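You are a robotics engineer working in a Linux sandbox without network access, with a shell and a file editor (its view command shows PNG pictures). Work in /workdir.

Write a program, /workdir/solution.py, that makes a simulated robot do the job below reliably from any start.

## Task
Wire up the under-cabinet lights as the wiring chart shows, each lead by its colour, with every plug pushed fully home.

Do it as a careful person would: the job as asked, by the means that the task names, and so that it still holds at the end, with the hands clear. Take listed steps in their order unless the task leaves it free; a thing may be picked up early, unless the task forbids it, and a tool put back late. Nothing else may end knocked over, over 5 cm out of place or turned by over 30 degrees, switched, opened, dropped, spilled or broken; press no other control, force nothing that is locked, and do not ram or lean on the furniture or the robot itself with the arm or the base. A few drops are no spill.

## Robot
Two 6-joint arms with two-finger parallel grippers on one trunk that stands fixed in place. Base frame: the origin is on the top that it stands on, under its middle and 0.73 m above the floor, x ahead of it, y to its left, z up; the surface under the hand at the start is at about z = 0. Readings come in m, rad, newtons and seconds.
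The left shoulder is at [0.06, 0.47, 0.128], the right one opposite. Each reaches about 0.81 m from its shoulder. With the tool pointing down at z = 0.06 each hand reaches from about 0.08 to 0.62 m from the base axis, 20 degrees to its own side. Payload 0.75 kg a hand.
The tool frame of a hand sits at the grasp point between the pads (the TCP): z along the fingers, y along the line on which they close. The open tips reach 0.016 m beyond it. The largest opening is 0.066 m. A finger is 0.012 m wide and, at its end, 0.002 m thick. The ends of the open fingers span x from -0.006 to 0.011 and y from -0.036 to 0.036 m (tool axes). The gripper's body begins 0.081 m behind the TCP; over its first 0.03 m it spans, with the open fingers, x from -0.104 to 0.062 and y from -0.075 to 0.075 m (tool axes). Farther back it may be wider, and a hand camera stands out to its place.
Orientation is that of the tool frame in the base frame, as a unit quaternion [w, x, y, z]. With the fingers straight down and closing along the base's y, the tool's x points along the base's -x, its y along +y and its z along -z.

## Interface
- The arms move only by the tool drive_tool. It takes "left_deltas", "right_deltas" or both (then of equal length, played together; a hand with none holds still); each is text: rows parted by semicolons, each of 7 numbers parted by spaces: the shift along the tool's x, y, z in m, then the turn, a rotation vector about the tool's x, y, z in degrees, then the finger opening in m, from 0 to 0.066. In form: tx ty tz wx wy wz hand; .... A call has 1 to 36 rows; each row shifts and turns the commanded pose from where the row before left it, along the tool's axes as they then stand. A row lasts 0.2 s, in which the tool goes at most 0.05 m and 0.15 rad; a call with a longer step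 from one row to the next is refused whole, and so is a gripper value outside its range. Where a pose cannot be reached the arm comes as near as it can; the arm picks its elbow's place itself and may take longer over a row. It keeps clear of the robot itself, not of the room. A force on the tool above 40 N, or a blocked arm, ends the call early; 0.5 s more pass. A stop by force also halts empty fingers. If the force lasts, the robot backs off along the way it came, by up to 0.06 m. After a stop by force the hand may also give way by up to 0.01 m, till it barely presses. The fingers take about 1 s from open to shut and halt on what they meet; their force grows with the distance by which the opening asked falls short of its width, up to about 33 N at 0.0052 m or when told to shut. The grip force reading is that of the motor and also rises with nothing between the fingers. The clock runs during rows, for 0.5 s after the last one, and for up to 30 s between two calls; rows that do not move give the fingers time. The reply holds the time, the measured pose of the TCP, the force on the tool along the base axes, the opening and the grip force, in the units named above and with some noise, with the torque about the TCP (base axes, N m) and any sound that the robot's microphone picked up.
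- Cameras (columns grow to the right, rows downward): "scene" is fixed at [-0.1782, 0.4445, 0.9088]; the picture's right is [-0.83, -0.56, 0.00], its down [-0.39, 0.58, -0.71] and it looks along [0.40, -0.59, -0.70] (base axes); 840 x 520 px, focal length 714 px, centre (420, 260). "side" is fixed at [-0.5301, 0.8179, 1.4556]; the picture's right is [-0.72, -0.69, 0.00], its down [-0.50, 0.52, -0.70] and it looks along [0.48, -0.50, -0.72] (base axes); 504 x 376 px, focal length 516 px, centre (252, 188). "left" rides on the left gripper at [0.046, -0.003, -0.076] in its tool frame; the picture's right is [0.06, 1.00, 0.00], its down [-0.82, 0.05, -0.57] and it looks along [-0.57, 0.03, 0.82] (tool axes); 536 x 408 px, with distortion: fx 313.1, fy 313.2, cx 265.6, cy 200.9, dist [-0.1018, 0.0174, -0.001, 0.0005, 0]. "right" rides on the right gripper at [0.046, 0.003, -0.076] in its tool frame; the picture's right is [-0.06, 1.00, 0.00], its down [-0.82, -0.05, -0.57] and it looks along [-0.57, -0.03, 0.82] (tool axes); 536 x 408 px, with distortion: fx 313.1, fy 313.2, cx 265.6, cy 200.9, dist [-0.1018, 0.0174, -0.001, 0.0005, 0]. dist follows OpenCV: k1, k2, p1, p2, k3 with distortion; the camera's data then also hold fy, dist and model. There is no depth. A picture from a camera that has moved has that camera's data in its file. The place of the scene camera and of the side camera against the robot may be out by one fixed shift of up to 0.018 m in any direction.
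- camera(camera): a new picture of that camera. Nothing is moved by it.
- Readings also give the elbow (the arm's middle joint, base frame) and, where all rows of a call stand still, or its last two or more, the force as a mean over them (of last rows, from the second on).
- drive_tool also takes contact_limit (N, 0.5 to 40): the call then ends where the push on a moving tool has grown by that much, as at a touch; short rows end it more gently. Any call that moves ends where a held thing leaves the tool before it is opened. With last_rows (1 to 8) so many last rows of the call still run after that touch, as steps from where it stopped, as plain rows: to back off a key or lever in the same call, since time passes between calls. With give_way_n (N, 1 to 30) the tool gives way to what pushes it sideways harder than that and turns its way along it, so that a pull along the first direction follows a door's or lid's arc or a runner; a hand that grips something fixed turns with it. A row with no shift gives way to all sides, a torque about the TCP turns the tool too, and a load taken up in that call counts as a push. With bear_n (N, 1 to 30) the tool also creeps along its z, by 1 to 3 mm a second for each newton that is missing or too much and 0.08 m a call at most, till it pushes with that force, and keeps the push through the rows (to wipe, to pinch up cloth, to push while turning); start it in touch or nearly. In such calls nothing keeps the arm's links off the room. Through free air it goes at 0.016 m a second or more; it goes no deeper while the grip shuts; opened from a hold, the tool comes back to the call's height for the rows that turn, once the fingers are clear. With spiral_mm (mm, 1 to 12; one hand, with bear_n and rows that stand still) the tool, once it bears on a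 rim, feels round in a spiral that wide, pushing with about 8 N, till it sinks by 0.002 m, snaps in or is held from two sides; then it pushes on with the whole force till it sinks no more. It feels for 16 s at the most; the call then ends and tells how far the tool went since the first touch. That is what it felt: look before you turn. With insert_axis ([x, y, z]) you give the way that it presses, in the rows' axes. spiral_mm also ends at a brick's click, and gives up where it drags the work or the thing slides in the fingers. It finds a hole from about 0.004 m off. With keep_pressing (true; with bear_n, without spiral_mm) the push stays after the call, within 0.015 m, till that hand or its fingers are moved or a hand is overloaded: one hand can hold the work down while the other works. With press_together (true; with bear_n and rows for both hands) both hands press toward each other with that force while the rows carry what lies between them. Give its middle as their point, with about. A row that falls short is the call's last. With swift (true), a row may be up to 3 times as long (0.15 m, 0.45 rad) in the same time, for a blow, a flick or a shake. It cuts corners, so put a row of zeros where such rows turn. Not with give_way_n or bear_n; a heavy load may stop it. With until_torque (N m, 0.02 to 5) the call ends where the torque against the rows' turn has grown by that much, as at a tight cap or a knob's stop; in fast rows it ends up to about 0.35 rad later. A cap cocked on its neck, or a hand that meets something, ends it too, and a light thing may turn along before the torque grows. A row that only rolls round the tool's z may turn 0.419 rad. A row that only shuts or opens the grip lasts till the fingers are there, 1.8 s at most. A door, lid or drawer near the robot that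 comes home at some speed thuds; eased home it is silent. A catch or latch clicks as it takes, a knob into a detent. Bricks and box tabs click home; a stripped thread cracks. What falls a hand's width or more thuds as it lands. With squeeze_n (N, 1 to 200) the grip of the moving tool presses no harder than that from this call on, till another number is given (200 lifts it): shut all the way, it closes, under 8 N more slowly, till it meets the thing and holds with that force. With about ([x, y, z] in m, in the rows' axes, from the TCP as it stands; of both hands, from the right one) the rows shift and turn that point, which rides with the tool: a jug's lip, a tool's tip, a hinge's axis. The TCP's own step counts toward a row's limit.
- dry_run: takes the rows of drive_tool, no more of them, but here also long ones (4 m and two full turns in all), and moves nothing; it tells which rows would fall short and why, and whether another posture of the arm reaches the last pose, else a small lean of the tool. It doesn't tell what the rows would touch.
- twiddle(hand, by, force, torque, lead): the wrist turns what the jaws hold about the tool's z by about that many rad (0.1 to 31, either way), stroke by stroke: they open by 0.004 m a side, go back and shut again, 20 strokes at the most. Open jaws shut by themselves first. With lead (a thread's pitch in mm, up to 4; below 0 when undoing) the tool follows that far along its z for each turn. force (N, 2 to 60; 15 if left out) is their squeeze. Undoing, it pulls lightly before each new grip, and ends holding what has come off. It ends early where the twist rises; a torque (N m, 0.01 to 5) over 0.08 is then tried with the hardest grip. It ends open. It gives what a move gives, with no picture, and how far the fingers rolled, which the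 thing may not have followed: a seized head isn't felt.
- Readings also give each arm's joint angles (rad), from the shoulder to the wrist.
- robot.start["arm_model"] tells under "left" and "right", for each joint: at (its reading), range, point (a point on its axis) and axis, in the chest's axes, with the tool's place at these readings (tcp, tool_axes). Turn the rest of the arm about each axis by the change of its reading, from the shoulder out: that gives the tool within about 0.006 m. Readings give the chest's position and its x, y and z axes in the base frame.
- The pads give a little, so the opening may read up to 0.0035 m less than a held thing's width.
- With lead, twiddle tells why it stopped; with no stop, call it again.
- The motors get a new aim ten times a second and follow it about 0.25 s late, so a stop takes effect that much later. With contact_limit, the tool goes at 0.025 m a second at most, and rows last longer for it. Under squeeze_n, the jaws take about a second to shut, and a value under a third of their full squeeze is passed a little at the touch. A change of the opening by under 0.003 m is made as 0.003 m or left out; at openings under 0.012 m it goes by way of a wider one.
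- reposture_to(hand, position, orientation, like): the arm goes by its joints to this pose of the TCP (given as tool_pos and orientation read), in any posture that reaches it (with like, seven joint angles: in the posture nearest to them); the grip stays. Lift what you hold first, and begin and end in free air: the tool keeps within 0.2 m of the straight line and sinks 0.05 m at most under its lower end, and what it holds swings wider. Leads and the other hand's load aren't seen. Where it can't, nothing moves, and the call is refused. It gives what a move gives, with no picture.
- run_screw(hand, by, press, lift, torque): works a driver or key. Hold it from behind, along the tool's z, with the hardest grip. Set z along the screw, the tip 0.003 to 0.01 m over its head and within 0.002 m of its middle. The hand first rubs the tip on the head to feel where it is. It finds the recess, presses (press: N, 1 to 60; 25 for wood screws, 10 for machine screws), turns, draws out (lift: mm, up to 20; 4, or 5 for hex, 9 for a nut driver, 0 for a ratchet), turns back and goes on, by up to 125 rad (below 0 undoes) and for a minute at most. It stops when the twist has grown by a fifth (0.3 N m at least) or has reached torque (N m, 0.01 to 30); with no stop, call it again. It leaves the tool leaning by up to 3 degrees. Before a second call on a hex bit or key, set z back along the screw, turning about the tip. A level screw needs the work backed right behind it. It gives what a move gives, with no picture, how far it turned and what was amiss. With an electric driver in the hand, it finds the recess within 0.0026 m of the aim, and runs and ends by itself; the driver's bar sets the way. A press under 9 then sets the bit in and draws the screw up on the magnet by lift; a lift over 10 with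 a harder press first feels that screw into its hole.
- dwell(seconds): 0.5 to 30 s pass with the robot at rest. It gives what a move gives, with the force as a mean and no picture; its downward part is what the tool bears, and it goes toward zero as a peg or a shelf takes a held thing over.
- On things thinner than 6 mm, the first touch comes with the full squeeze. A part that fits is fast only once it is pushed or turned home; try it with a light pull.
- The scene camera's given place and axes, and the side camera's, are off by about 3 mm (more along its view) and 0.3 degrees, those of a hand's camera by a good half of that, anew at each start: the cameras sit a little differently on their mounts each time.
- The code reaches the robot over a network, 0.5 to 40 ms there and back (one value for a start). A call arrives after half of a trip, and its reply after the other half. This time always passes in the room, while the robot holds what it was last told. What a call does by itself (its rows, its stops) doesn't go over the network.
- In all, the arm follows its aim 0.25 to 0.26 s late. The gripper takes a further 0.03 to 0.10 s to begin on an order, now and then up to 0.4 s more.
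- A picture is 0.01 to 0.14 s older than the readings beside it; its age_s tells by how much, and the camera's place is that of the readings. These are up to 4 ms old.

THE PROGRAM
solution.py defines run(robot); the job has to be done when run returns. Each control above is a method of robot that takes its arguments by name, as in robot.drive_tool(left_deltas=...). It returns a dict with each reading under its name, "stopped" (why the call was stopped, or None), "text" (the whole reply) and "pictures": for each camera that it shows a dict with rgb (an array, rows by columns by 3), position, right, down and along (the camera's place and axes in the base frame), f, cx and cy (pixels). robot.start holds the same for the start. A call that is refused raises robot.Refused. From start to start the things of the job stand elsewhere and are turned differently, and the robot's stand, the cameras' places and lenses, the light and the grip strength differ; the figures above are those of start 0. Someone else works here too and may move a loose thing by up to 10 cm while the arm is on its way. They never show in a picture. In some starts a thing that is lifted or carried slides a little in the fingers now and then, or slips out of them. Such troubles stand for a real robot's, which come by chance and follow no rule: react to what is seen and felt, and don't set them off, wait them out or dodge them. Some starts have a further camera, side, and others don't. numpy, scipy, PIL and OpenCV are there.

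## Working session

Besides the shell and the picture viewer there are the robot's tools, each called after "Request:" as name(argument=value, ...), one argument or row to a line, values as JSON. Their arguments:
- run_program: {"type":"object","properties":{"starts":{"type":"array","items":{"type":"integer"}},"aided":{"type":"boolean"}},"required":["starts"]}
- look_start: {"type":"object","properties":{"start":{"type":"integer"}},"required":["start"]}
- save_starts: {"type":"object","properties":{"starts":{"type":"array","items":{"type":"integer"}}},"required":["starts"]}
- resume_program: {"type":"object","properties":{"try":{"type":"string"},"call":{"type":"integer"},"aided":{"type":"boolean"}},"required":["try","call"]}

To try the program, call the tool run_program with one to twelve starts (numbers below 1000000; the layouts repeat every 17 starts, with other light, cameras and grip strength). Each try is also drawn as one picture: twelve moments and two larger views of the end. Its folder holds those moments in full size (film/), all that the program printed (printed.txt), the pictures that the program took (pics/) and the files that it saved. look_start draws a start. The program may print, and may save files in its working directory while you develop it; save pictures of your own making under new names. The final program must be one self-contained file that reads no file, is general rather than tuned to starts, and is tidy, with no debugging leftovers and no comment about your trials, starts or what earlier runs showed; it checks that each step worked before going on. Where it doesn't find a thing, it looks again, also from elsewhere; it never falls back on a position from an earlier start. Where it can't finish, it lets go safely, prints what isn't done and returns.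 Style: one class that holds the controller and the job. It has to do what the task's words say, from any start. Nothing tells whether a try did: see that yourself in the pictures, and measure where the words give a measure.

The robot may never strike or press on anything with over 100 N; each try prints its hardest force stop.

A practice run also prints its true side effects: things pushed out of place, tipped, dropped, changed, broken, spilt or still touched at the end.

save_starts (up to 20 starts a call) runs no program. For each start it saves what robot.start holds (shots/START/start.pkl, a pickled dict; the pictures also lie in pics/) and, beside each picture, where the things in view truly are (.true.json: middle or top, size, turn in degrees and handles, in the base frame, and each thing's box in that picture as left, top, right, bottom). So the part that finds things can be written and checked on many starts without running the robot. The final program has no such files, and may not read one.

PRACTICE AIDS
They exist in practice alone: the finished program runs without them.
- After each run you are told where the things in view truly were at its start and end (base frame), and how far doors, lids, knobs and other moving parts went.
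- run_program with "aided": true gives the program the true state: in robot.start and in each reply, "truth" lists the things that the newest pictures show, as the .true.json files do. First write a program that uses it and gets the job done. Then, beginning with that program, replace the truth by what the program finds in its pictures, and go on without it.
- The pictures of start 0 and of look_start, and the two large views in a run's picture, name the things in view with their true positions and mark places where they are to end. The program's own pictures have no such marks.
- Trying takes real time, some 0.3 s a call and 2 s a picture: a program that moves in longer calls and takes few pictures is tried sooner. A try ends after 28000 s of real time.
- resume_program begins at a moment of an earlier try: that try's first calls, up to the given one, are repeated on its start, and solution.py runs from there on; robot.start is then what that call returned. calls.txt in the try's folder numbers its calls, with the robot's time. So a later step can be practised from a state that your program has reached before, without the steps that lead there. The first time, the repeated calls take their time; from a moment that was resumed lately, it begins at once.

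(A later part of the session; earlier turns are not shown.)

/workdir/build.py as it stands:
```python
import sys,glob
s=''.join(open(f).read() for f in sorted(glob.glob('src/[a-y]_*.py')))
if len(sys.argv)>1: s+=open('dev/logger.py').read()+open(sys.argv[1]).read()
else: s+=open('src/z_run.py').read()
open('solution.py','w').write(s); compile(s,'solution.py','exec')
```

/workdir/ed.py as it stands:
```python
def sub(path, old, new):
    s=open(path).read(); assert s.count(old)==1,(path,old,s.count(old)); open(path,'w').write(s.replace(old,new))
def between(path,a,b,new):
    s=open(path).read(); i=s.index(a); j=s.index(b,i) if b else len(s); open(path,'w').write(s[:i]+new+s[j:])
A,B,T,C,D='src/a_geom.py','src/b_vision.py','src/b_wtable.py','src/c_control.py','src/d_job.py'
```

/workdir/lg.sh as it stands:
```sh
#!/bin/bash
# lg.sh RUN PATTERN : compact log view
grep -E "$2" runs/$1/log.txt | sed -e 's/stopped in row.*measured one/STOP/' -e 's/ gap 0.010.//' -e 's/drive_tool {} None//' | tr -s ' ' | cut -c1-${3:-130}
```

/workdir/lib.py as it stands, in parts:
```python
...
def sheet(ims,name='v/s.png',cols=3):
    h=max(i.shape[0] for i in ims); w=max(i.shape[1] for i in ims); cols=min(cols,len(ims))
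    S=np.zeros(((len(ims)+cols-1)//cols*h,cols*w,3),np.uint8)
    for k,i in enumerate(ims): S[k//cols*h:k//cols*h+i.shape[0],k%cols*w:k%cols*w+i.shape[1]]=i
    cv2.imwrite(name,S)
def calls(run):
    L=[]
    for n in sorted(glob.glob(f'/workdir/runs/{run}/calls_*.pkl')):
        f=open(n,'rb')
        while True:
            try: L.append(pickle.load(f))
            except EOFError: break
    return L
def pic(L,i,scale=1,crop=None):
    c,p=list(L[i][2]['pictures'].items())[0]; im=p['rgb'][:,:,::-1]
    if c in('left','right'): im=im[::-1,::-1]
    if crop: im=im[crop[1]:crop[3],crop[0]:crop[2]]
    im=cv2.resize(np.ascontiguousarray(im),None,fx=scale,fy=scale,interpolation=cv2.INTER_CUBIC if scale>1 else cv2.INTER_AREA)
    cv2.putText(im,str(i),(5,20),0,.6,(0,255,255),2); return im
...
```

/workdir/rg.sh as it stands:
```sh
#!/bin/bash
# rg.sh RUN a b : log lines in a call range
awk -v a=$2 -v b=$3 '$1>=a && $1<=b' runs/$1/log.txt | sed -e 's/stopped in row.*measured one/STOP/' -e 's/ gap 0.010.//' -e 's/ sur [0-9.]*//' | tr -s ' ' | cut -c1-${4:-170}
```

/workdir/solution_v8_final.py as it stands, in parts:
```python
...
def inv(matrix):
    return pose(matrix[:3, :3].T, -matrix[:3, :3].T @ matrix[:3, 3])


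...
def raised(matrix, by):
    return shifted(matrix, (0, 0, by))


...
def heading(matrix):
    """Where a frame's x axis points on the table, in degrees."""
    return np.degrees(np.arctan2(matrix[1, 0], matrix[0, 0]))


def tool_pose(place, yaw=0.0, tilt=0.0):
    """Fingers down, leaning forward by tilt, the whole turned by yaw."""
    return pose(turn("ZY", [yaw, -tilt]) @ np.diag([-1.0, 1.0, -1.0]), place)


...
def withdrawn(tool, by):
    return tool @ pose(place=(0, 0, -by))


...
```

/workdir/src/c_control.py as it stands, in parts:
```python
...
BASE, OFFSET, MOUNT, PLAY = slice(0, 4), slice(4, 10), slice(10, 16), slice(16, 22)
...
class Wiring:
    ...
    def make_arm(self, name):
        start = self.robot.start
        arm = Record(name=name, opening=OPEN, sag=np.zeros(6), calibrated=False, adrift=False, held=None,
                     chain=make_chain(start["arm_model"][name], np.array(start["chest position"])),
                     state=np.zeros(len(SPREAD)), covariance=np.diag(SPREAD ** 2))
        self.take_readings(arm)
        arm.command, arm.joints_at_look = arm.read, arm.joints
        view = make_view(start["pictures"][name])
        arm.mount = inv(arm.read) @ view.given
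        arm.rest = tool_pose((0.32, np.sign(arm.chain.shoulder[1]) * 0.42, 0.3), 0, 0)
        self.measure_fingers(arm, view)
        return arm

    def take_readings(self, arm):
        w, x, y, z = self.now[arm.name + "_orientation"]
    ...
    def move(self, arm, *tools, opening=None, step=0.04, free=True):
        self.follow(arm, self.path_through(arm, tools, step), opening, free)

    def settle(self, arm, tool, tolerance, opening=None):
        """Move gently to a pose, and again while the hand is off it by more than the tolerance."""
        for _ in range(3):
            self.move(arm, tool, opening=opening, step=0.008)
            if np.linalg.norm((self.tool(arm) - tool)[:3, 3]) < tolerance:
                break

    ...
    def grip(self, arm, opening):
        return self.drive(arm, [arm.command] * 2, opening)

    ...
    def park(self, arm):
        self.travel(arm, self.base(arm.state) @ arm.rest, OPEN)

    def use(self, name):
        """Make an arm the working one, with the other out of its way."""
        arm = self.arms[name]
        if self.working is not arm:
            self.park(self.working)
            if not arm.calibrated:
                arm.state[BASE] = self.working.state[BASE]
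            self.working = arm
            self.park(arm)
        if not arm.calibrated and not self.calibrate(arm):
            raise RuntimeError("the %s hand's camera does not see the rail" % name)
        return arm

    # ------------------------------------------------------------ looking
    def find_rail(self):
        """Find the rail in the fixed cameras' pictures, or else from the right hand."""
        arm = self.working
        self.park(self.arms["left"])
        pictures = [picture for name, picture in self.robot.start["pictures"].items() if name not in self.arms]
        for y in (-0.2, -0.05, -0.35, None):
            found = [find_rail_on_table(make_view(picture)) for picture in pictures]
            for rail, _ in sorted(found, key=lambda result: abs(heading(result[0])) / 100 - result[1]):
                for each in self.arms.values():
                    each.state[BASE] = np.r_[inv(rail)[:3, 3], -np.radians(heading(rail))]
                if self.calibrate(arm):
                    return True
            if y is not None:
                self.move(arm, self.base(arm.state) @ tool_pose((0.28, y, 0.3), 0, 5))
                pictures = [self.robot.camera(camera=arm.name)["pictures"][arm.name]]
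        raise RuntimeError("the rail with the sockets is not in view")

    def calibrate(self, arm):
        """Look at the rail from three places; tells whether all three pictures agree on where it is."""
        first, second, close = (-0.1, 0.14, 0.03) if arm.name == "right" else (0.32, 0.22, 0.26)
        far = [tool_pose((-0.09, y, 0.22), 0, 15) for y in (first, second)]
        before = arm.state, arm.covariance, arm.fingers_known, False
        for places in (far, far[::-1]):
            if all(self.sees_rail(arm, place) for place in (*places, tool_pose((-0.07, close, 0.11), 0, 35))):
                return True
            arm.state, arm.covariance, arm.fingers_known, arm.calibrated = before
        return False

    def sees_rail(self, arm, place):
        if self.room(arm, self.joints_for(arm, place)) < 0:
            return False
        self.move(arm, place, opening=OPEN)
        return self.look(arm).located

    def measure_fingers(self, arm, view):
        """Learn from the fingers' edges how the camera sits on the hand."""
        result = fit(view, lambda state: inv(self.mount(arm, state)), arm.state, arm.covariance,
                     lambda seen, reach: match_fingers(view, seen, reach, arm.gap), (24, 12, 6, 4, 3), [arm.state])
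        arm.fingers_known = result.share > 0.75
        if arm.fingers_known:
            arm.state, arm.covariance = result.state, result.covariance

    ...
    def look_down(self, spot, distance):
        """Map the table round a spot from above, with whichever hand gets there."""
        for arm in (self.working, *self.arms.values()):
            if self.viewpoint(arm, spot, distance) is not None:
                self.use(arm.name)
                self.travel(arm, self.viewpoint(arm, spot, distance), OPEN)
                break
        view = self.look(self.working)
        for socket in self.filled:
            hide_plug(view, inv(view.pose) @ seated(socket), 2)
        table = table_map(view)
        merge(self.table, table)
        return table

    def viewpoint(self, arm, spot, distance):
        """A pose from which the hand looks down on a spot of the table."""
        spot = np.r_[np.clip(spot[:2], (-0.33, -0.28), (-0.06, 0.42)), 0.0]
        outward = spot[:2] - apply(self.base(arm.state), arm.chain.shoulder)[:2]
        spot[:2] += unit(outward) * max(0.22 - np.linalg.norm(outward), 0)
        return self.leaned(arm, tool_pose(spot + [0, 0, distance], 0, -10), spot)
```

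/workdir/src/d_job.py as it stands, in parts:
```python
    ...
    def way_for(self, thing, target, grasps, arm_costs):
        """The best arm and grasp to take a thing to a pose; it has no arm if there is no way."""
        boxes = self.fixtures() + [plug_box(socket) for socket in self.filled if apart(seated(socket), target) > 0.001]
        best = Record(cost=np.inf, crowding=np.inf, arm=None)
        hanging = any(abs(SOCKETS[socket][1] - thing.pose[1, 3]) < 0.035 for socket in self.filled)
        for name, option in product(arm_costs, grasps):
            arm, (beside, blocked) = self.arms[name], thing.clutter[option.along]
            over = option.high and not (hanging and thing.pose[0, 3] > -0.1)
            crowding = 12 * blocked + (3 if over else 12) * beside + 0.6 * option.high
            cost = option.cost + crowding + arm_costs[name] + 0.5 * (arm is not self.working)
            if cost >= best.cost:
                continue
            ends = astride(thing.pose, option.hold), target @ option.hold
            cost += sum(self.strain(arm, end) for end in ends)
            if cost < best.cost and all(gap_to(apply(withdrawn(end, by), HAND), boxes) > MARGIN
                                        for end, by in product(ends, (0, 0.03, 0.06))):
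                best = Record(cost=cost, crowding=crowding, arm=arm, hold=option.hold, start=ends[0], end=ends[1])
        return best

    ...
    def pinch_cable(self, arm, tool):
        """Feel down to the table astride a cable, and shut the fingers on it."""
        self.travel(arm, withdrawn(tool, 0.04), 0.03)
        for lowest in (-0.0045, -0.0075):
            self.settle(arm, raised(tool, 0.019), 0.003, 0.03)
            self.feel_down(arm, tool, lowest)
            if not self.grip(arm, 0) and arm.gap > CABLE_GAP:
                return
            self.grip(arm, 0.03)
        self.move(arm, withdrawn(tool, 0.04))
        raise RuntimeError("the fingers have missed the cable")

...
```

View /workdir/v/s.png

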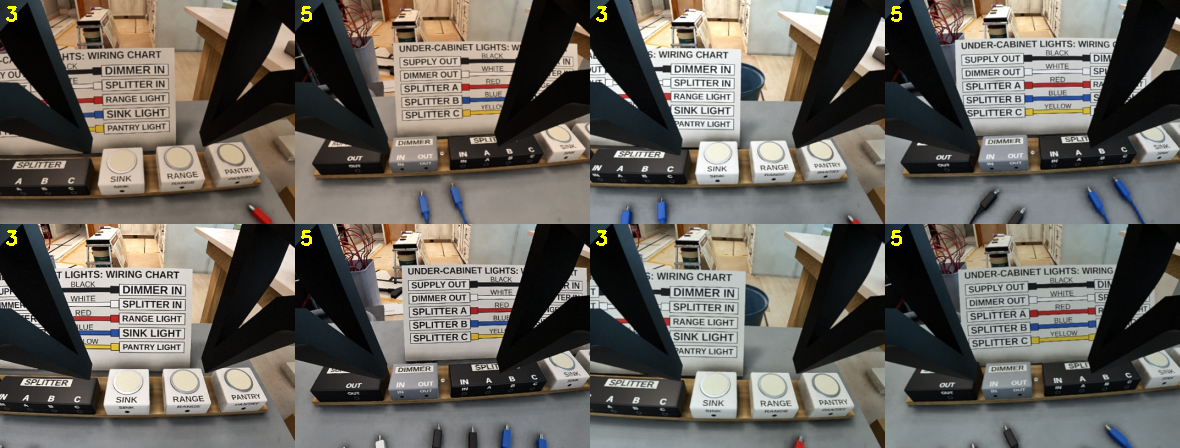

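```bash
cd /workdir; cat > e3.py <<'E'
from ed import *
between(C,'    def calibrate(self, arm):','    def sees_rail','''    def calibrate(self, arm, base):
        """Look at the rail from three places; tells whether all three pictures agree on where it is."""
        first, second, close = (-0.1, 0.14, 0.03) if arm.name == "right" else (0.33, 0.24, 0.26)
        far = [tool_pose((-0.11, y, 0.2), 0, 20) for y in (first, second)]
        for places in (far, far[::-1]):
            state, arm.covariance, arm.fingers_known = arm.prior
            arm.state, arm.calibrated = np.r_[base, state[BASE.stop:]], False
            if all(self.sees_rail(arm, place) for place in (*places, tool_pose((-0.07, close, 0.11), 0, 35))):
                return True
        return False

''')
sub(C,'''        self.measure_fingers(arm, view)
        return arm
''','''        self.measure_fingers(arm, view)
        arm.prior = arm.state, arm.covariance, arm.fingers_known
        return arm
''')
sub(C,'''sag=np.zeros(6), calibrated=False, adrift=False, held=None,''','''sag=np.zeros(6), calibrated=False, usable=True, adrift=False, held=None,''')
sub(C,'''            if not arm.calibrated:
                arm.state[BASE] = self.working.state[BASE]
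            self.working = arm
            self.park(arm)
        if not arm.calibrated and not self.calibrate(arm):
            raise''','''            self.working = arm
            self.park(arm)
        if not arm.calibrated and not self.calibrate(arm, self.arms["right"].state[BASE]):
            arm.usable = False
            self.use("right")
            raise''')
sub(C,'''                for each in self.arms.values():
                    each.state[BASE] = np.r_[inv(rail)[:3, 3], -np.radians(heading(rail))]
                if self.calibrate(arm):
                    return True
''','''                if self.calibrate(arm, np.r_[inv(rail)[:3, 3], -np.radians(heading(rail))]):
                    self.arms["left"].state[BASE] = arm.state[BASE]
                    return True
''')
sub(C,'''            if self.viewpoint(arm, spot, distance) is not None:''','''            if arm.usable and self.viewpoint(arm, spot, distance) is not None:''')
sub(D,'''            if cost >= best.cost:
                continue''','''            if cost >= best.cost or not arm.usable:
                continue''')
E
python3 e3.py; python3 build.py dev/faults.py; ./lg.sh 021_start306 "TROUBLE|FAULT|SNAG|DRAW|CHOOSE|RESYNC|HIDDEN|PRESS|passed" 150 | awk '$1<960 || $1=="call"'
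```

```text
17 CHOOSE red (-100,-258,21) splitter A
22 DRAW yellow (-133,-47,-9) cable 243 ideal 191 [-315.3 -37.9 16.0] -> [-375.9 -37.6 16.0] right tilt 0 [3.7 0.0 10.0] cost 0.0 crowd 0.0
47 FAULT drop [-148.5 -121.2 250.6]
49 TROUBLE in haul the lead has slipped out of the fingers
62 CHOOSE red (-100,-258,21) splitter A
65 DRAW yellow (-147,-136,78) cable 199 ideal 191 [-173.2 -297.8 15.8] -> [-339.0 113.6 15.8] right tilt -15 [6.4 0.0 9.8] cost 1.8 crowd 0.7
 call 92 drive_tool {} STOP']
93 TROUBLE in pinch_cable the fingers have missed the cable
95 RESYNC
124 CHOOSE red (-101,-258,18) splitter A
127 DRAW blue (-53,41,15) cable 243 ideal 191 [-228.7 -1.2 16.0] -> [-377.0 -36.3 16.0] right tilt 0 [3.7 0.0 10.0] cost 0.0 crowd 0.0
191 CHOOSE red (-101,-258,18) splitter A
193 FAULT move red
203 DRAW red (-101,-258,18) cable 179 ideal 191 [-237.0 -305.9 18.1] -> [-323.7 -81.3 18.1] right tilt -27 [2.5 1.1 12.1] cost 2.4 crowd 0.0
243 TROUBLE in measure_lying the red plug is not under the hand
273 CHOOSE red (-115,-175,-12) range light
287 FAULT drop [-52.6 -172.4 68.2]
289 TROUBLE in follow the held thing has left the tool
295 RESYNC
324 CHOOSE red (-59,-163,21) range light
353 DRAW red (-168,-77,42) cable 243 ideal 191 [-242.7 -230.1 16.0] -> [-329.4 56.6 16.0] right tilt 0 [-3.4 -1.6 10.0] cost 0.6 crowd 0.0
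422 CHOOSE red (-140,32,-3) range light
435 FAULT loosen [-88.8 33.9 67.9]
493 CHOOSE red (-141,84,51) splitter A
562 CHOOSE yellow (-84,-305,-72) pantry light
574 TROUBLE in pick the fingers have missed the yellow plug
589 CHOOSE yellow (-85,-305,-72) pantry light
595 TROUBLE in look_closely the yellow plug is no longer where it was
625 CHOOSE yellow (-158,-152,114) splitter C
630 DRAW yellow (-158,-152,114) cable 187 ideal 191 [-98.5 -282.1 16.0] -> [-412.2 -40.7 16.0] right tilt 0 [3.7 0.0 10.0] cost 0.0 crowd 0.0
696 CHOOSE yellow (-281,-61,-3) splitter C
708 FAULT loosen [-274.5 -60.5 69.0]
750 CHOOSE yellow (-169,-149,-108) pantry light
762 FAULT loosen [-158.2 -137.3 66.6]
814 CHOOSE blue (-203,-55,-12) splitter B
861 CHOOSE blue (-171,-132,-63) sink light
905 CHOOSE black (-45,206,-36) supply out
908 DRAW white (-136,290,-21) cable 179 ideal 129 [-254.5 319.7 16.0] -> [-259.0 123.7 16.0] right tilt 0 [3.7 0.0 10.0] cost 0.0 crowd 0.0
959 CHOOSE black (-45,206,-36) supply out
```

```bash
cd /workdir; ./rg.sh 021_start306 65 96 150 | cut -c1-100; cat maps2.py | head -20; ls runs/021_start306/map_* | head -20
```

```text
65 DRAW yellow (-147,-136,78) cable 199 ideal 191 [-173.2 -297.8 15.8] -> [-339.0 113.6 15.8] right 
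66 move r to [-171.1 -287.6 54.4] err [-0.3 1.1 1.0] F [1.5 1.3 4.6] gap 0.0306 sag [4.5 -1.7 -0.8 -
67 move r to [-173.2 -297.8 34.8] err [-0.2 0.9 -0.1] F [ 1. -0.3 3.7] gap 0.0306 sag [5.9 0.1 -1.9 
68 move r to [-173.2 -297.8 29.3] err [1.0 0.2 0.4] F [ 2.1 -0.5 3.8] gap 0.0306 sag [6.6 0.2 -0.4 -
69 move r to [-173.2 -297.8 27.8] err [0.5 0.0 -0.3] F [0.3 0.3 4.3] gap 0.0306 sag [6.6 0.2 -0.4 -1
70 move r to [-173.2 -297.8 26.3] err [0.2 0.2 -0.8] F [ 1.4 -1.7 5.3] gap 0.0306 sag [6.6 0.2 -0.4 
71 move r to [-173.2 -297.8 24.8] err [-0.2 0.6 -1.3] F [2.2 0.1 3.3] gap 0.0306 sag [6.6 0.2 -0.4 -
72 move r to [-173.2 -297.8 23.3] err [-0.3 0.6 0.1] F [-0.4 -0.1 2. ] gap 0.0306 sag [6.6 0.2 -0.4 
73 move r to [-173.2 -297.8 21.8] err [-0.1 -1.1 -0.7] F [ 1.9 -0.2 3.8] gap 0.0306 sag [6.6 0.2 -0.
74 move r to [-173.2 -297.8 20.3] err [-0.5 0.5 -0.7] F [ 0.5 -0.1 3.5] gap 0.0306 sag [6.6 0.2 -0.4
75 move r to [-173.2 -297.8 18.8] err [0.2 0.4 0.0] F [1.3 1.5 3.4] gap 0.0306 sag [6.6 0.2 -0.4 -11
76 move r to [-173.2 -297.8 17.3] err [0.5 0.4 -0.6] F [2.8 2.3 6.9] gap 0.0306 sag [6.6 0.2 -0.4 -1
77 move r to [-173.2 -297.8 15.8] err [0.5 0.4 0.8] F [ 0.5 1.1 11.3] gap 0.0306 sag [6.6 0.2 -0.4 -
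80 move r to [-173.2 -297.8 34.8] err [1.2 -0.1 1.9] F [ 0.3 0.7 -6.4] gap 0.0301 sag [5.0 5.8 -1.3 
81 move r to [-173.2 -297.8 29.3] err [-0.6 -0.9 -2.0] F [ 1.3 -0.3 3.6] gap 0.0301 sag [8.4 1.1 -1.
82 move r to [-173.2 -297.8 27.8] err [0.9 0.8 1.1] F [ 5. -0.3 -2.3] gap 0.0301 sag [8.4 1.1 -1.6 -
83 move r to [-173.2 -297.8 26.3] err [-1.2 1.1 -0.8] F [1.7 0.3 3.3] gap 0.0301 sag [8.4 1.1 -1.6 -
84 move r to [-173.2 -297.8 24.8] err [-0.4 -0.3 -0.6] F [0.1 0.7 3.5] gap 0.0301 sag [8.4 1.1 -1.6 
85 move r to [-173.2 -297.8 23.3] err [1.0 -0.7 2.4] F [ 6.1 -1.6 -1.8] gap 0.0301 sag [8.4 1.1 -1.6
86 move r to [-173.2 -297.8 21.8] err [-0.8 0.3 -0.6] F [-0.6 0.6 2.4] gap 0.0301 sag [8.4 1.1 -1.6 
87 move r to [-173.2 -297.8 20.3] err [-1.0 0.4 -1.0] F [-1. 0.9 3.5] gap 0.0301 sag [8.4 1.1 -1.6 -
88 move r to [-173.2 -297.8 18.8] err [0.2 0.1 1.4] F [ 5.6 -0.4 -2.7] gap 0.0301 sag [8.4 1.1 -1.6 
89 move r to [-173.2 -297.8 17.3] err [-0.3 0.2 -0.5] F [-0.3 0.6 7. ] gap 0.0298 sag [8.4 1.1 -1.6 
90 move r to [-173.2 -297.8 15.8] err [-0.3 0.3 0.8] F [-1.5 1.5 12. ] gap 0.0296 sag [8.4 1.1 -1.6 
93 move r to [-171.1 -287.6 54.4] err [-0.1 0.6 -0.6] F [-0.7 -0.4 -5.8] gap 0.0302 sag [4.7 -1.5 -1
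93 TROUBLE in pinch_cable the fingers have missed the cable
94 move r to [-175.3 -272.5 180.0] err [0.1 -0.3 -0.4] F [ 0.8 0.2 -4.9] gap 0.0659 sag [3.1 -2.6 -1
95 RESYNC
96 look r 1 sh 0.82 sup 144
# maps2.py scale cols RUN:a:b ... : sheet of the survey maps
import glob,cv2,numpy as np,sys
sc=float(sys.argv[1]); c=int(sys.argv[2]); ims=[]
for spec in sys.argv[3:]:
    r,a,b=spec.split(':')
    for f in sorted(glob.glob(f'runs/{r}/map_*_s.png')):
        if int(a)<=int(f.split('_')[-2])<=int(b):
            im=cv2.resize(cv2.imread(f)[:440,110:830],None,fx=sc,fy=sc,interpolation=cv2.INTER_AREA); cv2.putText(im,r[-3:]+' '+f[-10:-6],(5,im.shape[0]-5),0,.5,(0,255,255),1); im[-1]=im[:,-1:][0]=0; ims.append(im)
while len(ims)%c: ims.append(0*ims[0])
cv2.imwrite('v/s.png',np.vstack([np.hstack(ims[i:i+c]) for i in range(0,len(ims),c)]))
runs/021_start306/map_0017_s.png
runs/021_start306/map_0022_d.png
runs/021_start306/map_0062_s.png
runs/021_start306/map_0065_d.png
runs/021_start306/map_0124_s.png
runs/021_start306/map_0127_d.png
runs/021_start306/map_0191_s.png
runs/021_start306/map_0203_d.png
runs/021_start306/map_0273_s.png
runs/021_start306/map_0324_s.png
runs/021_start306/map_0353_d.png
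runs/021_start306/map_0422_s.png
runs/021_start306/map_0493_s.png
runs/021_start306/map_0562_s.png
runs/021_start306/map_0589_s.png
runs/021_start306/map_0625_s.png
runs/021_start306/map_0630_d.png
runs/021_start306/map_0696_s.png
runs/021_start306/map_0750_s.png
runs/021_start306/map_0814_s.png
```

```bash
cd /workdir; cat > t61.py <<'E'
from lib import *
L=calls('021_start306')
for k in (76,77,78,79,89,90,91,92,93):
    o=L[k][2]; print(k,L[k][1]['right_deltas'].split(';')[-1][-9:],o['right_tool_pos'],o['right_force'],o['right_wrist_torque'],o['right_opening'],o['right_gripper_force'],o['stopped'],o['clock'])
sheet([pic(L,50,.6),pic(L,64,.8),pic(L,96,.8)] if L[50][0]=='camera' else [pic(L,i,.8) for i in range(48,98) if L[i][0]=='camera'][-3:],cols=3)
E
python3 t61.py
```

```text
76  0.030000 [0.2787, -0.5279, 0.0138] [2.8, 2.3, 6.9] [0.03, 0.33, -0.1] 0.0306 0.3 None 122.0
77  0.030000 [0.2787, -0.5279, 0.0137] [0.5, 1.1, 11.3] [0.07, 0.43, -0.09] 0.0306 0.0 None 122.9
78  0.000000 [0.277, -0.5273, 0.0136] [-2.9, 2.3, 15.3] [0.03, 0.26, -0.01] 0.0 25.7 None 124.2
79  0.030000 [0.2825, -0.528, 0.0142] [2.5, -0.7, 6.0] [-0.07, 0.12, 0.04] 0.0293 0.0 None 125.5
89  0.030000 [0.2778, -0.528, 0.0139] [-0.3, 0.6, 7.0] [0.08, 0.03, -0.05] 0.0298 0.0 None 135.6
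90  0.030000 [0.2778, -0.528, 0.0137] [-1.5, 1.5, 12.0] [0.0, 0.1, -0.06] 0.0296 0.0 None 136.5
91  0.000000 [0.2789, -0.5284, 0.0138] [-0.5, 2.0, 11.7] [-0.01, 0.02, 0.01] 0.0 26.0 None 137.8
92  0.030000 [0.2691, -0.5256, 0.0142] [0.9, 0.3, 1.5] [-0.1, 0.22, -0.06] 0.0181 0.1 stopped in row 1 (right hand): the force on the tool passed its limit at 59 N (the readings are from after the stop); the commanded pose is now the measured one 138.8
93  0.030000 [0.2803, -0.5163, 0.0507] [-0.7, -0.4, -5.8] [-0.01, -0.24, 0.08] 0.0302 0.0 None 140.3
```

View /workdir/v/s.png

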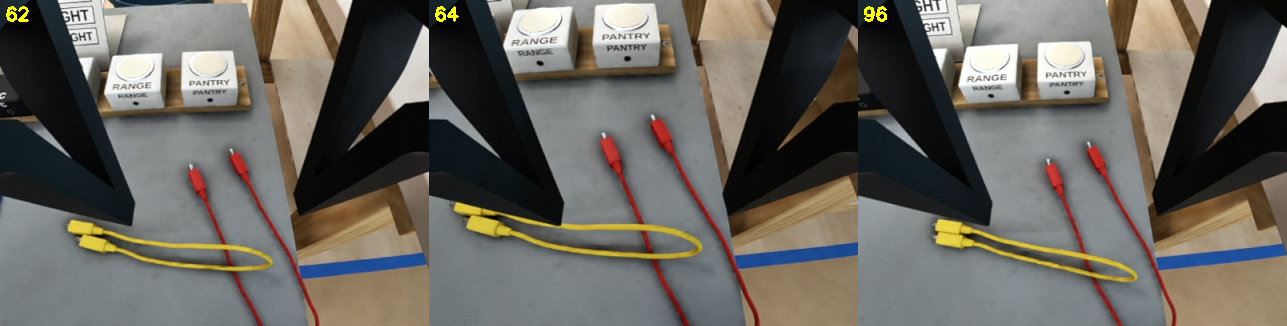

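```bash
cd /workdir; cat > e4.py <<'E'
from ed import *
sub(D,'''            self.settle(arm, raised(tool, 0.019), 0.003, 0.03)
''','''            self.settle(arm, raised(tool, 0.019), 0.003)
''')
sub(D,'''            self.grip(arm, 0.03)
        self.move(arm, withdrawn(tool, 0.04))
''','''            self.move(arm, raised(tool, 0.025), step=0.008)
            self.grip(arm, 0.03)
''')
sub(C,'''    def settle(self, arm, tool, tolerance, opening=None):''','''    def settle(self, arm, tool, tolerance):''')
sub(C,'''            self.move(arm, tool, opening=opening, step=0.008)''','''            self.move(arm, tool, step=0.008)''')
E
python3 e4.py; grep -n "settle(" src/*.py; python3 build.py dev/faults.py
```

```text
src/c_control.py:202:    def settle(self, arm, tool, tolerance):
src/d_job.py:232:            self.settle(arm, raised(tool, 0.019), 0.003)
src/d_job.py:302:        self.settle(arm, astride(plug.pose, way.hold), 0.002)
src/d_job.py:442:            self.settle(arm, withdrawn(astride(plug.pose, way.hold), by), 0.002)
```

Request:
run_program(
  starts=[1013,306,319,320,321,327,330,333],
  aided=true,
)

```text
start 1013: the program ran to its end; ended at 1155 s after 869 calls; force stops 0; side effects: none; picture: runs/022_start1013/film.png
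truly, at the start (base frame, m): black lead middle [0.24, -0.087, 0.003]; black plug middle [0.319, -0.105, 0.006], turned -122.0 degrees; black plug middle [0.292, -0.149, 0.006], turned -122.0 degrees; white lead middle [0.259, 0.029, 0.003]; white plug middle [0.34, 0.025, 0.006], turned -111.0 degrees; white plug middle [0.321, -0.024, 0.006], turned -111.0 degrees; red lead middle [0.297, -0.57, 0.002]; red plug middle [0.377, -0.491, 0.006], turned -59.0 degrees; red plug middle [0.404, -0.535, 0.006], turned -59.0 degrees; blue lead middle [0.328, -0.156, 0.002]; blue plug middle [0.402, -0.065, 0.006], turned -78.0 degrees; blue plug middle [0.413, -0.116, 0.006], turned -78.0 degrees; yellow lead middle [0.189, -0.324, 0.002]; yellow plug middle [0.297, -0.294, 0.006], turned -88.0 degrees; yellow plug middle [0.299, -0.346, 0.006], turned -88.0 degrees; hot water header middle [0.409, 0.527, 0.026], turned -90.0 degrees
truly, at the end (base frame, m): black lead middle [0.366, 0.008, 0.016]; black plug middle [0.441, 0.045, 0.026], turned -90.0 degrees; black plug middle [0.441, -0.03, 0.026], turned -90.0 degrees; white lead middle [0.366, -0.102, 0.016]; white plug middle [0.441, -0.07, 0.026], turned -90.0 degrees; white plug middle [0.441, -0.132, 0.026], turned -90.0 degrees; red lead middle [0.352, -0.294, 0.011]; red plug middle [0.441, -0.172, 0.026], turned -89.0 degrees; red plug middle [0.441, -0.417, 0.026], turned -91.0 degrees; blue lead middle [0.342, -0.296, 0.012]; blue plug middle [0.441, -0.212, 0.026], turned -90.0 degrees; blue plug middle [0.441, -0.325, 0.026], turned -90.0 degrees; yellow lead middle [0.355, -0.38, 0.013]; yellow plug middle [0.441, -0.252, 0.026], turned -89.0 degrees; yellow plug middle [0.441, -0.509, 0.026], turned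 -91.0 degrees; blue handled valve middle [0.314, 0.3, 0.03], turned -102.0 degrees
Trouble: the held thing has left the tool
Trouble: the lead has slipped out of the fingers
Trouble: the fingers have missed the white plug

start 306: the program ran to its end; ended at 3836 s after 2986 calls; force stops 0; side effects: none; picture: runs/022_start306/film.png
truly, at the start (base frame, m): black lead middle [0.325, -0.023, 0.003]; black plug middle [0.41, -0.026, 0.006], turned -127.0 degrees; black plug middle [0.379, -0.068, 0.006], turned -127.0 degrees; white lead middle [0.236, 0.062, 0.003]; white plug middle [0.317, 0.058, 0.006], turned -112.0 degrees; white plug middle [0.298, 0.01, 0.006], turned -112.0 degrees; red lead middle [0.261, -0.553, 0.002]; red plug middle [0.355, -0.49, 0.006], turned -69.0 degrees; red plug middle [0.373, -0.538, 0.006], turned -69.0 degrees; blue lead middle [0.3, -0.232, 0.002]; blue plug middle [0.4, -0.191, 0.006], turned -74.0 degrees; blue plug middle [0.414, -0.241, 0.006], turned -74.0 degrees; yellow lead middle [0.209, -0.288, 0.002]; yellow plug middle [0.321, -0.278, 0.006], turned -98.0 degrees; yellow plug middle [0.314, -0.33, 0.006], turned -98.0 degrees; hot water header middle [0.409, 0.527, 0.026], turned -90.0 degrees
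truly, at the end (base frame, m): black lead middle [0.371, -0.01, 0.014]; black plug middle [0.441, 0.045, 0.026], turned -90.0 degrees; black plug middle [0.441, -0.03, 0.026], turned -90.0 degrees; white lead middle [0.365, -0.101, 0.017]; white plug middle [0.441, -0.07, 0.026], turned -90.0 degrees; white plug middle [0.441, -0.132, 0.026], turned -90.0 degrees; red lead middle [0.352, -0.294, 0.012]; red plug middle [0.441, -0.172, 0.026], turned -89.0 degrees; red plug middle [0.441, -0.417, 0.026], turned -90.0 degrees; blue lead middle [0.335, -0.261, 0.012]; blue plug middle [0.441, -0.212, 0.026], turned -90.0 degrees; blue plug middle [0.441, -0.325, 0.026], turned -90.0 degrees; yellow lead middle [-0.017, -0.282, 0.004]; yellow plug middle [0.045, -0.194, 0.006], turned -46.0 degrees; yellow plug middle [0.02, -0.184, 0.006], turned -9.0 degrees; blue handled valve middle [0.389, 0.298, 0.03], turned -86.0 degrees
e: the lead has slipped out of the fingers
Trouble: the held thing has left the tool
Trouble: the lead has slipped out of the fingers
Trouble: no loose plug is in view
Trouble: no loose plug is in view
Trouble: no loose plug is in view
Trouble: no loose plug is in view
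Trouble: no loose plug is in view
Trouble: no loose plug is in view
Trouble: no loose plug is in view
Trouble: no loose plug is in view
Trouble: no loose plug is in view
Trouble: no loose plug is in view
Trouble: no loose plug is in view
Trouble: no loose plug is in view
Trouble: no loose plug is in view
Trouble: no loose plug is in view
Trouble: no loose plug is in view
Trouble: no loose plug is in view
Trouble: no loose plug is in view
Trouble: no loose plug is in view
Trouble: no loose plug is in view
Trouble: no loose plug is in view
Trouble: no loose plug is in view
Trouble: no loose plug is in view
Trouble: no loose plug is in view
Trouble: no loose plug is in view
Trouble: no loose plug is in view
Trouble: no loose plug is in view
Trouble: no loose plug is in view
Trouble: no loose plug is in view
Trouble: no loose plug is in view
Trouble: no loose plug is in view
Trouble: no loose plug is in view
Trouble: no loose plug is in view
Trouble: no loose plug is in view
Trouble: no loose plug is in view
Trouble: no loose plug is in view
Trouble: no loose plug is in view
Trouble: no loose plug is in view
Trouble: no loose plug is in view
Trouble: no loose plug is in view
Trouble: no loose plug is in view
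Trouble: no loose plug is in view
Trouble: no loose plug is in view
Trouble: no loose plug is in view
Trouble: no loose plug is in view
Trouble: no loose plug is in view
Trouble: no loose plug is in view
Trouble: no loose plug is in view
Trouble: no loose plug is in view
Trouble: no loose plug is in view
Trouble: no loose plug is in view
Trouble: no loose plug is in view
Trouble: no loose plug is in view
Trouble: no loose plug is in view
Trouble: no loose plug is in view
Trouble: no loose plug is in view
Trouble: no loose plug is in view
Trouble: no loose plug is in view
Trouble: no loose plug is in view
Trouble: no loose plug is in view
Trouble: no loose plug is in view
Trouble: no loose plug is in view
Trouble: no loose plug is in view
Trouble: no loose plug is in view
Trouble: no loose plug is in view
Trouble: no loose plug is in view
Trouble: no loose plug is in view
Not done: the yellow lead is not plugged into 'splitter C'.
Not done: the yellow lead is not plugged into 'pantry light'.

start 319: the program ran to its end; ended at 1518 s after 1104 calls; force stops 0; side effects: none; picture: runs/022_start319/film.png
truly, at the start (base frame, m): black lead middle [0.238, -0.135, 0.003]; black plug middle [0.316, -0.115, 0.006], turned -94.0 degrees; black plug middle [0.313, -0.167, 0.006], turned -94.0 degrees; white lead middle [0.326, 0.041, 0.003]; white plug middle [0.389, 0.092, 0.006], turned -70.0 degrees; white plug middle [0.407, 0.043, 0.006], turned -70.0 degrees; red lead middle [0.327, -0.572, 0.002]; red plug middle [0.41, -0.495, 0.006], turned -60.0 degrees; red plug middle [0.436, -0.541, 0.006], turned -60.0 degrees; blue lead middle [0.312, -0.207, 0.002]; blue plug middle [0.421, -0.172, 0.006], turned -88.0 degrees; blue plug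 middle [0.422, -0.224, 0.006], turned -88.0 degrees; yellow lead middle [0.32, -0.323, 0.002]; yellow plug middle [0.431, -0.344, 0.006], turned -114.0 degrees; yellow plug middle [0.41, -0.391, 0.006], turned -114.0 degrees; hot water header middle [0.409, 0.527, 0.026], turned -90.0 degrees
truly, at the end (base frame, m): black lead middle [0.366, 0.008, 0.016]; black plug middle [0.441, 0.045, 0.026], turned -90.0 degrees; black plug middle [0.441, -0.03, 0.026], turned -90.0 degrees; white lead middle [0.365, -0.102, 0.017]; white plug middle [0.441, -0.07, 0.026], turned -90.0 degrees; white plug middle [0.441, -0.132, 0.026], turned -90.0 degrees; red lead middle [0.352, -0.294, 0.012]; red plug middle [0.441, -0.172, 0.026], turned -89.0 degrees; red plug middle [0.441, -0.417, 0.026], turned -90.0 degrees; blue lead middle [0.335, -0.273, 0.011]; blue plug middle [0.441, -0.212, 0.026], turned -90.0 degrees; blue plug middle [0.441, -0.325, 0.026], turned -90.0 degrees; yellow lead middle [0.355, -0.381, 0.014]; yellow plug middle [0.441, -0.252, 0.026], turned -90.0 degrees; yellow plug middle [0.441, -0.509, 0.026], turned -91.0 degrees; blue handled valve middle [0.314, 0.3, 0.03], turned -102.0 degrees
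Trouble: the lead has slipped out of the fingers
Trouble: the yellow plug is not under the hand
Trouble: the hand cannot get there
Trouble: the lead has slipped out of the fingers

start 320: the program ran to its end; ended at 1121 s after 853 calls; force stops 0; side effects: none; picture: runs/022_start320/film.png
truly, at the start (base frame, m): black lead middle [0.24, -0.097, 0.003]; black plug middle [0.321, -0.098, 0.006], turned -109.0 degrees; black plug middle [0.304, -0.147, 0.006], turned -109.0 degrees; white lead middle [0.332, -0.052, 0.003]; white plug middle [0.396, -0.002, 0.006], turned -71.0 degrees; white plug middle [0.413, -0.051, 0.006], turned -71.0 degrees; red lead middle [0.292, -0.444, 0.002]; red plug middle [0.404, -0.462, 0.006], turned -114.0 degrees; red plug middle [0.383, -0.509, 0.006], turned -115.0 degrees; blue lead middle [0.306, -0.171, 0.002]; blue plug middle [0.402, -0.107, 0.006], turned -97.0 degrees; blue plug middle [0.396, -0.158, 0.006], turned -97.0 degrees; yellow lead middle [0.289, -0.332, 0.002]; yellow plug middle [0.409, -0.336, 0.006], turned -93.0 degrees; yellow plug middle [0.38, -0.379, 0.006], turned -101.0 degrees; hot water header middle [0.409, 0.527, 0.026], turned -90.0 degrees
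truly, at the end (base frame, m): black lead middle [0.366, 0.008, 0.015]; black plug middle [0.441, 0.045, 0.026], turned -90.0 degrees; black plug middle [0.441, -0.03, 0.026], turned -90.0 degrees; white lead middle [0.368, -0.096, 0.015]; white plug middle [0.441, -0.07, 0.026], turned -90.0 degrees; white plug middle [0.441, -0.132, 0.026], turned -90.0 degrees; red lead middle [0.352, -0.294, 0.01]; red plug middle [0.441, -0.172, 0.026], turned -89.0 degrees; red plug middle [0.441, -0.417, 0.026], turned -91.0 degrees; blue lead middle [0.35, -0.264, 0.013]; blue plug middle [0.441, -0.325, 0.026], turned -91.0 degrees; blue plug middle [0.441, -0.212, 0.026], turned -90.0 degrees; yellow lead middle [0.358, -0.385, 0.012]; yellow plug middle [0.441, -0.252, 0.026], turned -90.0 degrees; yellow plug middle [0.441, -0.509, 0.026], turned -91.0 degrees; blue handled valve middle [0.314, 0.3, 0.03], turned -102.0 degrees
Trouble: the lead has slipped out of the fingers
Trouble: the fingers hold more than the blue plug
Trouble: the held thing has left the tool

start 321: the program ran to its end; ended at 1542 s after 1149 calls; force stops 0; side effects: none; picture: runs/022_start321/film.png
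truly, at the start (base frame, m): black lead middle [0.319, -0.082, 0.003]; black plug middle [0.399, -0.08, 0.006], turned -108.0 degrees; black plug middle [0.384, -0.13, 0.006], turned -107.0 degrees; white lead middle [0.214, -0.01, 0.003]; white plug middle [0.281, 0.035, 0.006], turned -75.0 degrees; white plug middle [0.294, -0.015, 0.006], turned -75.0 degrees; red lead middle [0.321, -0.416, 0.003]; red plug middle [0.429, -0.441, 0.006], turned -119.0 degrees; red plug middle [0.408, -0.491, 0.006], turned -115.0 degrees; blue lead middle [0.325, -0.135, 0.003]; blue plug middle [0.428, -0.179, 0.006], turned -127.0 degrees; blue plug middle [0.397, -0.221, 0.006], turned -127.0 degrees; yellow lead middle [0.268, -0.399, 0.005]; yellow plug middle [0.353, -0.323, 0.006], turned -60.0 degrees; yellow plug middle [0.376, -0.373, 0.006], turned -63.0 degrees; hot water header middle [0.409, 0.527, 0.026], turned -90.0 degrees
truly, at the end (base frame, m): black lead middle [0.366, 0.008, 0.016]; black plug middle [0.441, 0.045, 0.026], turned -90.0 degrees; black plug middle [0.441, -0.03, 0.026], turned -90.0 degrees; white lead middle [0.367, -0.102, 0.014]; white plug middle [0.441, -0.07, 0.026], turned -90.0 degrees; white plug middle [0.441, -0.132, 0.026], turned -90.0 degrees; red lead middle [0.353, -0.29, 0.016]; red plug middle [0.441, -0.172, 0.026], turned -73.0 degrees; red plug middle [0.441, -0.417, 0.026], turned -91.0 degrees; blue lead middle [0.334, -0.27, 0.013]; blue plug middle [0.441, -0.212, 0.026], turned -90.0 degrees; blue plug middle [0.441, -0.325, 0.026], turned -90.0 degrees; yellow lead middle [0.372, -0.381, 0.017]; yellow plug middle [0.441, -0.509, 0.026], turned -90.0 degrees; yellow plug middle [0.441, -0.252, 0.026],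 turned -90.0 degrees; blue handled valve middle [0.389, 0.299, 0.03], turned -86.0 degrees
Trouble: the lead has slipped out of the fingers
Trouble: the held thing has left the tool
Trouble: the lead has slipped out of the fingers
Trouble: the black plug is not under the hand
Trouble: the fingers hold more than the white plug
Trouble: the pin does not find the socket 'dimmer out'

start 327: the program ran to its end; ended at 1272 s after 918 calls; force stops 0; side effects: none; picture: runs/022_start327/film.png
truly, at the start (base frame, m): black lead middle [0.316, -0.098, 0.003]; black plug middle [0.392, -0.069, 0.006], turned -88.0 degrees; black plug middle [0.394, -0.121, 0.006], turned -88.0 degrees; white lead middle [0.345, -0.009, 0.003]; white plug middle [0.423, 0.013, 0.006], turned -93.0 degrees; white plug middle [0.421, -0.039, 0.006], turned -93.0 degrees; red lead middle [0.319, -0.572, 0.002]; red plug middle [0.394, -0.488, 0.006], turned -55.0 degrees; red plug middle [0.424, -0.53, 0.006], turned -55.0 degrees; blue lead middle [0.257, -0.232, 0.002]; blue plug middle [0.364, -0.214, 0.006], turned -86.0 degrees; blue plug middle [0.367, -0.266, 0.006], turned -86.0 degrees; yellow lead middle [0.195, -0.322, 0.002]; yellow plug middle [0.296, -0.273, 0.006], turned -77.0 degrees; yellow plug middle [0.307, -0.324, 0.006], turned -77.0 degrees; hot water header middle [0.409, 0.527, 0.026], turned -90.0 degrees
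truly, at the end (base frame, m): black lead middle [0.366, 0.008, 0.017]; black plug middle [0.441, 0.045, 0.026], turned -90.0 degrees; black plug middle [0.441, -0.03, 0.026], turned -90.0 degrees; white lead middle [0.367, -0.1, 0.014]; white plug middle [0.441, -0.07, 0.026], turned -90.0 degrees; white plug middle [0.441, -0.132, 0.026], turned -90.0 degrees; red lead middle [0.352, -0.296, 0.012]; red plug middle [0.441, -0.172, 0.026], turned -89.0 degrees; red plug middle [0.441, -0.417, 0.026], turned -90.0 degrees; blue lead middle [0.335, -0.259, 0.013]; blue plug middle [0.441, -0.212, 0.026], turned -90.0 degrees; blue plug middle [0.441, -0.325, 0.026], turned -90.0 degrees; yellow lead middle [0.358, -0.382, 0.016]; yellow plug middle [0.441, -0.252, 0.026], turned -90.0 degrees; yellow plug middle [0.441, -0.509, 0.026], turned -12.0 degrees; blue handled valve middle [0.314, 0.3, 0.03], turned -102.0 degrees
Trouble: the lead has slipped out of the fingers
Trouble: the fingers have missed the yellow plug
Trouble: the lead has slipped out of the fingers
Trouble: the lead has slipped out of the fingers
Trouble: the fingers hold more than the white plug
Trouble: the fingers hold more than the white plug

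start 330: the program ran to its end; ended at 1641 s after 1210 calls; force stops 0; side effects: none; picture: runs/022_start330/film.png
truly, at the start (base frame, m): black lead middle [0.244, -0.17, 0.003]; black plug middle [0.324, -0.155, 0.006], turned -98.0 degrees; black plug middle [0.316, -0.207, 0.006], turned -98.0 degrees; white lead middle [0.315, -0.066, 0.003]; white plug middle [0.387, -0.029, 0.006], turned -82.0 degrees; white plug middle [0.394, -0.081, 0.006], turned -82.0 degrees; red lead middle [0.296, -0.478, 0.002]; red plug middle [0.391, -0.417, 0.006], turned -71.0 degrees; red plug middle [0.408, -0.467, 0.006], turned -71.0 degrees; blue lead middle [0.318, -0.183, 0.004]; blue plug middle [0.416, -0.137, 0.006], turned -74.0 degrees; blue plug middle [0.43, -0.187, 0.006], turned -74.0 degrees; yellow lead middle [0.301, -0.321, 0.002]; yellow plug middle [0.413, -0.315, 0.006], turned -100.0 degrees; yellow plug middle [0.404, -0.366, 0.006], turned -100.0 degrees; hot water header middle [0.409, 0.527, 0.026], turned -90.0 degrees
truly, at the end (base frame, m): black lead middle [0.366, 0.007, 0.018]; black plug middle [0.441, 0.045, 0.026], turned -90.0 degrees; black plug middle [0.441, -0.03, 0.026], turned -90.0 degrees; white lead middle [0.365, -0.101, 0.016]; white plug middle [0.441, -0.07, 0.026], turned -90.0 degrees; white plug middle [0.441, -0.132, 0.026], turned -90.0 degrees; red lead middle [0.352, -0.293, 0.011]; red plug middle [0.441, -0.172, 0.026], turned -89.0 degrees; red plug middle [0.441, -0.417, 0.026], turned -91.0 degrees; blue lead middle [0.334, -0.263, 0.014]; blue plug middle [0.441, -0.212, 0.026], turned -90.0 degrees; blue plug middle [0.441, -0.325, 0.026], turned -90.0 degrees; yellow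 lead middle [0.355, -0.379, 0.012]; yellow plug middle [0.441, -0.252, 0.026], turned -89.0 degrees; yellow plug middle [0.441, -0.509, 0.026], turned -91.0 degrees; blue handled valve middle [0.239, 0.298, 0.03], turned -82.0 degrees
Trouble: the held thing has left the tool
Trouble: the held thing has left the tool
Trouble: the blue plug is not under the hand
Trouble: the held thing has left the tool

start 333: the program ran to its end; ended at 3014 s after 2130 calls; force stops 1, the hardest at 40 N; side effects: none; picture: runs/022_start333/film.png
truly, at the start (base frame, m): black lead middle [0.24, -0.087, 0.003]; black plug middle [0.319, -0.105, 0.006], turned -122.0 degrees; black plug middle [0.292, -0.149, 0.006], turned -122.0 degrees; white lead middle [0.259, 0.029, 0.003]; white plug middle [0.34, 0.025, 0.006], turned -111.0 degrees; white plug middle [0.321, -0.024, 0.006], turned -111.0 degrees; red lead middle [0.297, -0.57, 0.002]; red plug middle [0.377, -0.491, 0.006], turned -59.0 degrees; red plug middle [0.404, -0.535, 0.006], turned -59.0 degrees; blue lead middle [0.328, -0.156, 0.002]; blue plug middle [0.402, -0.065, 0.006], turned -78.0 degrees; blue plug middle [0.413, -0.116, 0.006], turned -78.0 degrees; yellow lead middle [0.189, -0.324, 0.002]; yellow plug middle [0.297, -0.294, 0.006], turned -88.0 degrees; yellow plug middle [0.299, -0.346, 0.006], turned -88.0 degrees; hot water header middle [0.409, 0.527, 0.026], turned -90.0 degrees
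truly, at the end (base frame, m): black lead middle [0.366, 0.008, 0.016]; black plug middle [0.441, 0.045, 0.026], turned -90.0 degrees; black plug middle [0.441, -0.03, 0.026], turned -90.0 degrees; white lead middle [0.365, -0.102, 0.019]; white plug middle [0.441, -0.07, 0.026], turned -90.0 degrees; white plug middle [0.441, -0.132, 0.026], turned -90.0 degrees; red lead middle [0.352, -0.294, 0.011]; red plug middle [0.441, -0.172, 0.026], turned -89.0 degrees; red plug middle [0.441, -0.417, 0.026], turned -91.0 degrees; blue lead middle [0.341, -0.291, 0.011]; blue plug middle [0.441, -0.212, 0.026], turned -90.0 degrees; blue plug middle [0.441, -0.325, 0.026], turned -90.0 degrees; yellow lead middle [0.368, -0.384, 0.012]; yellow plug middle [0.441, -0.252, 0.026], turned -90.0 degrees; yellow plug middle [0.44, -0.509, 0.026], turned -91.0 degrees; blue handled valve middle [0.314, 0.3, 0.03], turned -102.0 degrees
Trouble: the lead has slipped out of the fingers
Trouble: the held thing has left the tool
Trouble: the yellow plug is no longer where it was
Trouble: the yellow plug is no longer where it was
Trouble: the lead has slipped out of the fingers
Trouble: the yellow plug is no longer where it was
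Trouble: stopped in row 3 (right hand): the force on the tool passed its limit at 40 N (the readings are from after the stop); the commanded pose is now the measured one
Trouble: the fingers have missed the cable
Trouble: the yellow plug cannot be reached
Trouble: the yellow plug cannot be reached
Trouble: the yellow plug cannot be reached
Trouble: the yellow plug cannot be reached
Trouble: the yellow plug cannot be reached
Trouble: the yellow plug cannot be reached
Trouble: the yellow plug cannot be reached
Trouble: the yellow plug cannot be reached
Trouble: the yellow plug cannot be reached
Trouble: the fingers have missed the cable
Trouble: the fingers have missed the cable
Trouble: the yellow plug cannot be reached
Trouble: the fingers have missed the cable
Trouble: the fingers have missed the cable
Trouble: the yellow plug cannot be reached
Trouble: the yellow plug cannot be reached
Trouble: the yellow plug cannot be reached
Trouble: the yellow plug cannot be reached
Trouble: the yellow plug cannot be reached
Trouble: the yellow plug cannot be reached
Trouble: the fingers have missed the cable
Trouble: the fingers have missed the cable
Trouble: the fingers have missed the cable
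Trouble: the yellow plug cannot be reached
```

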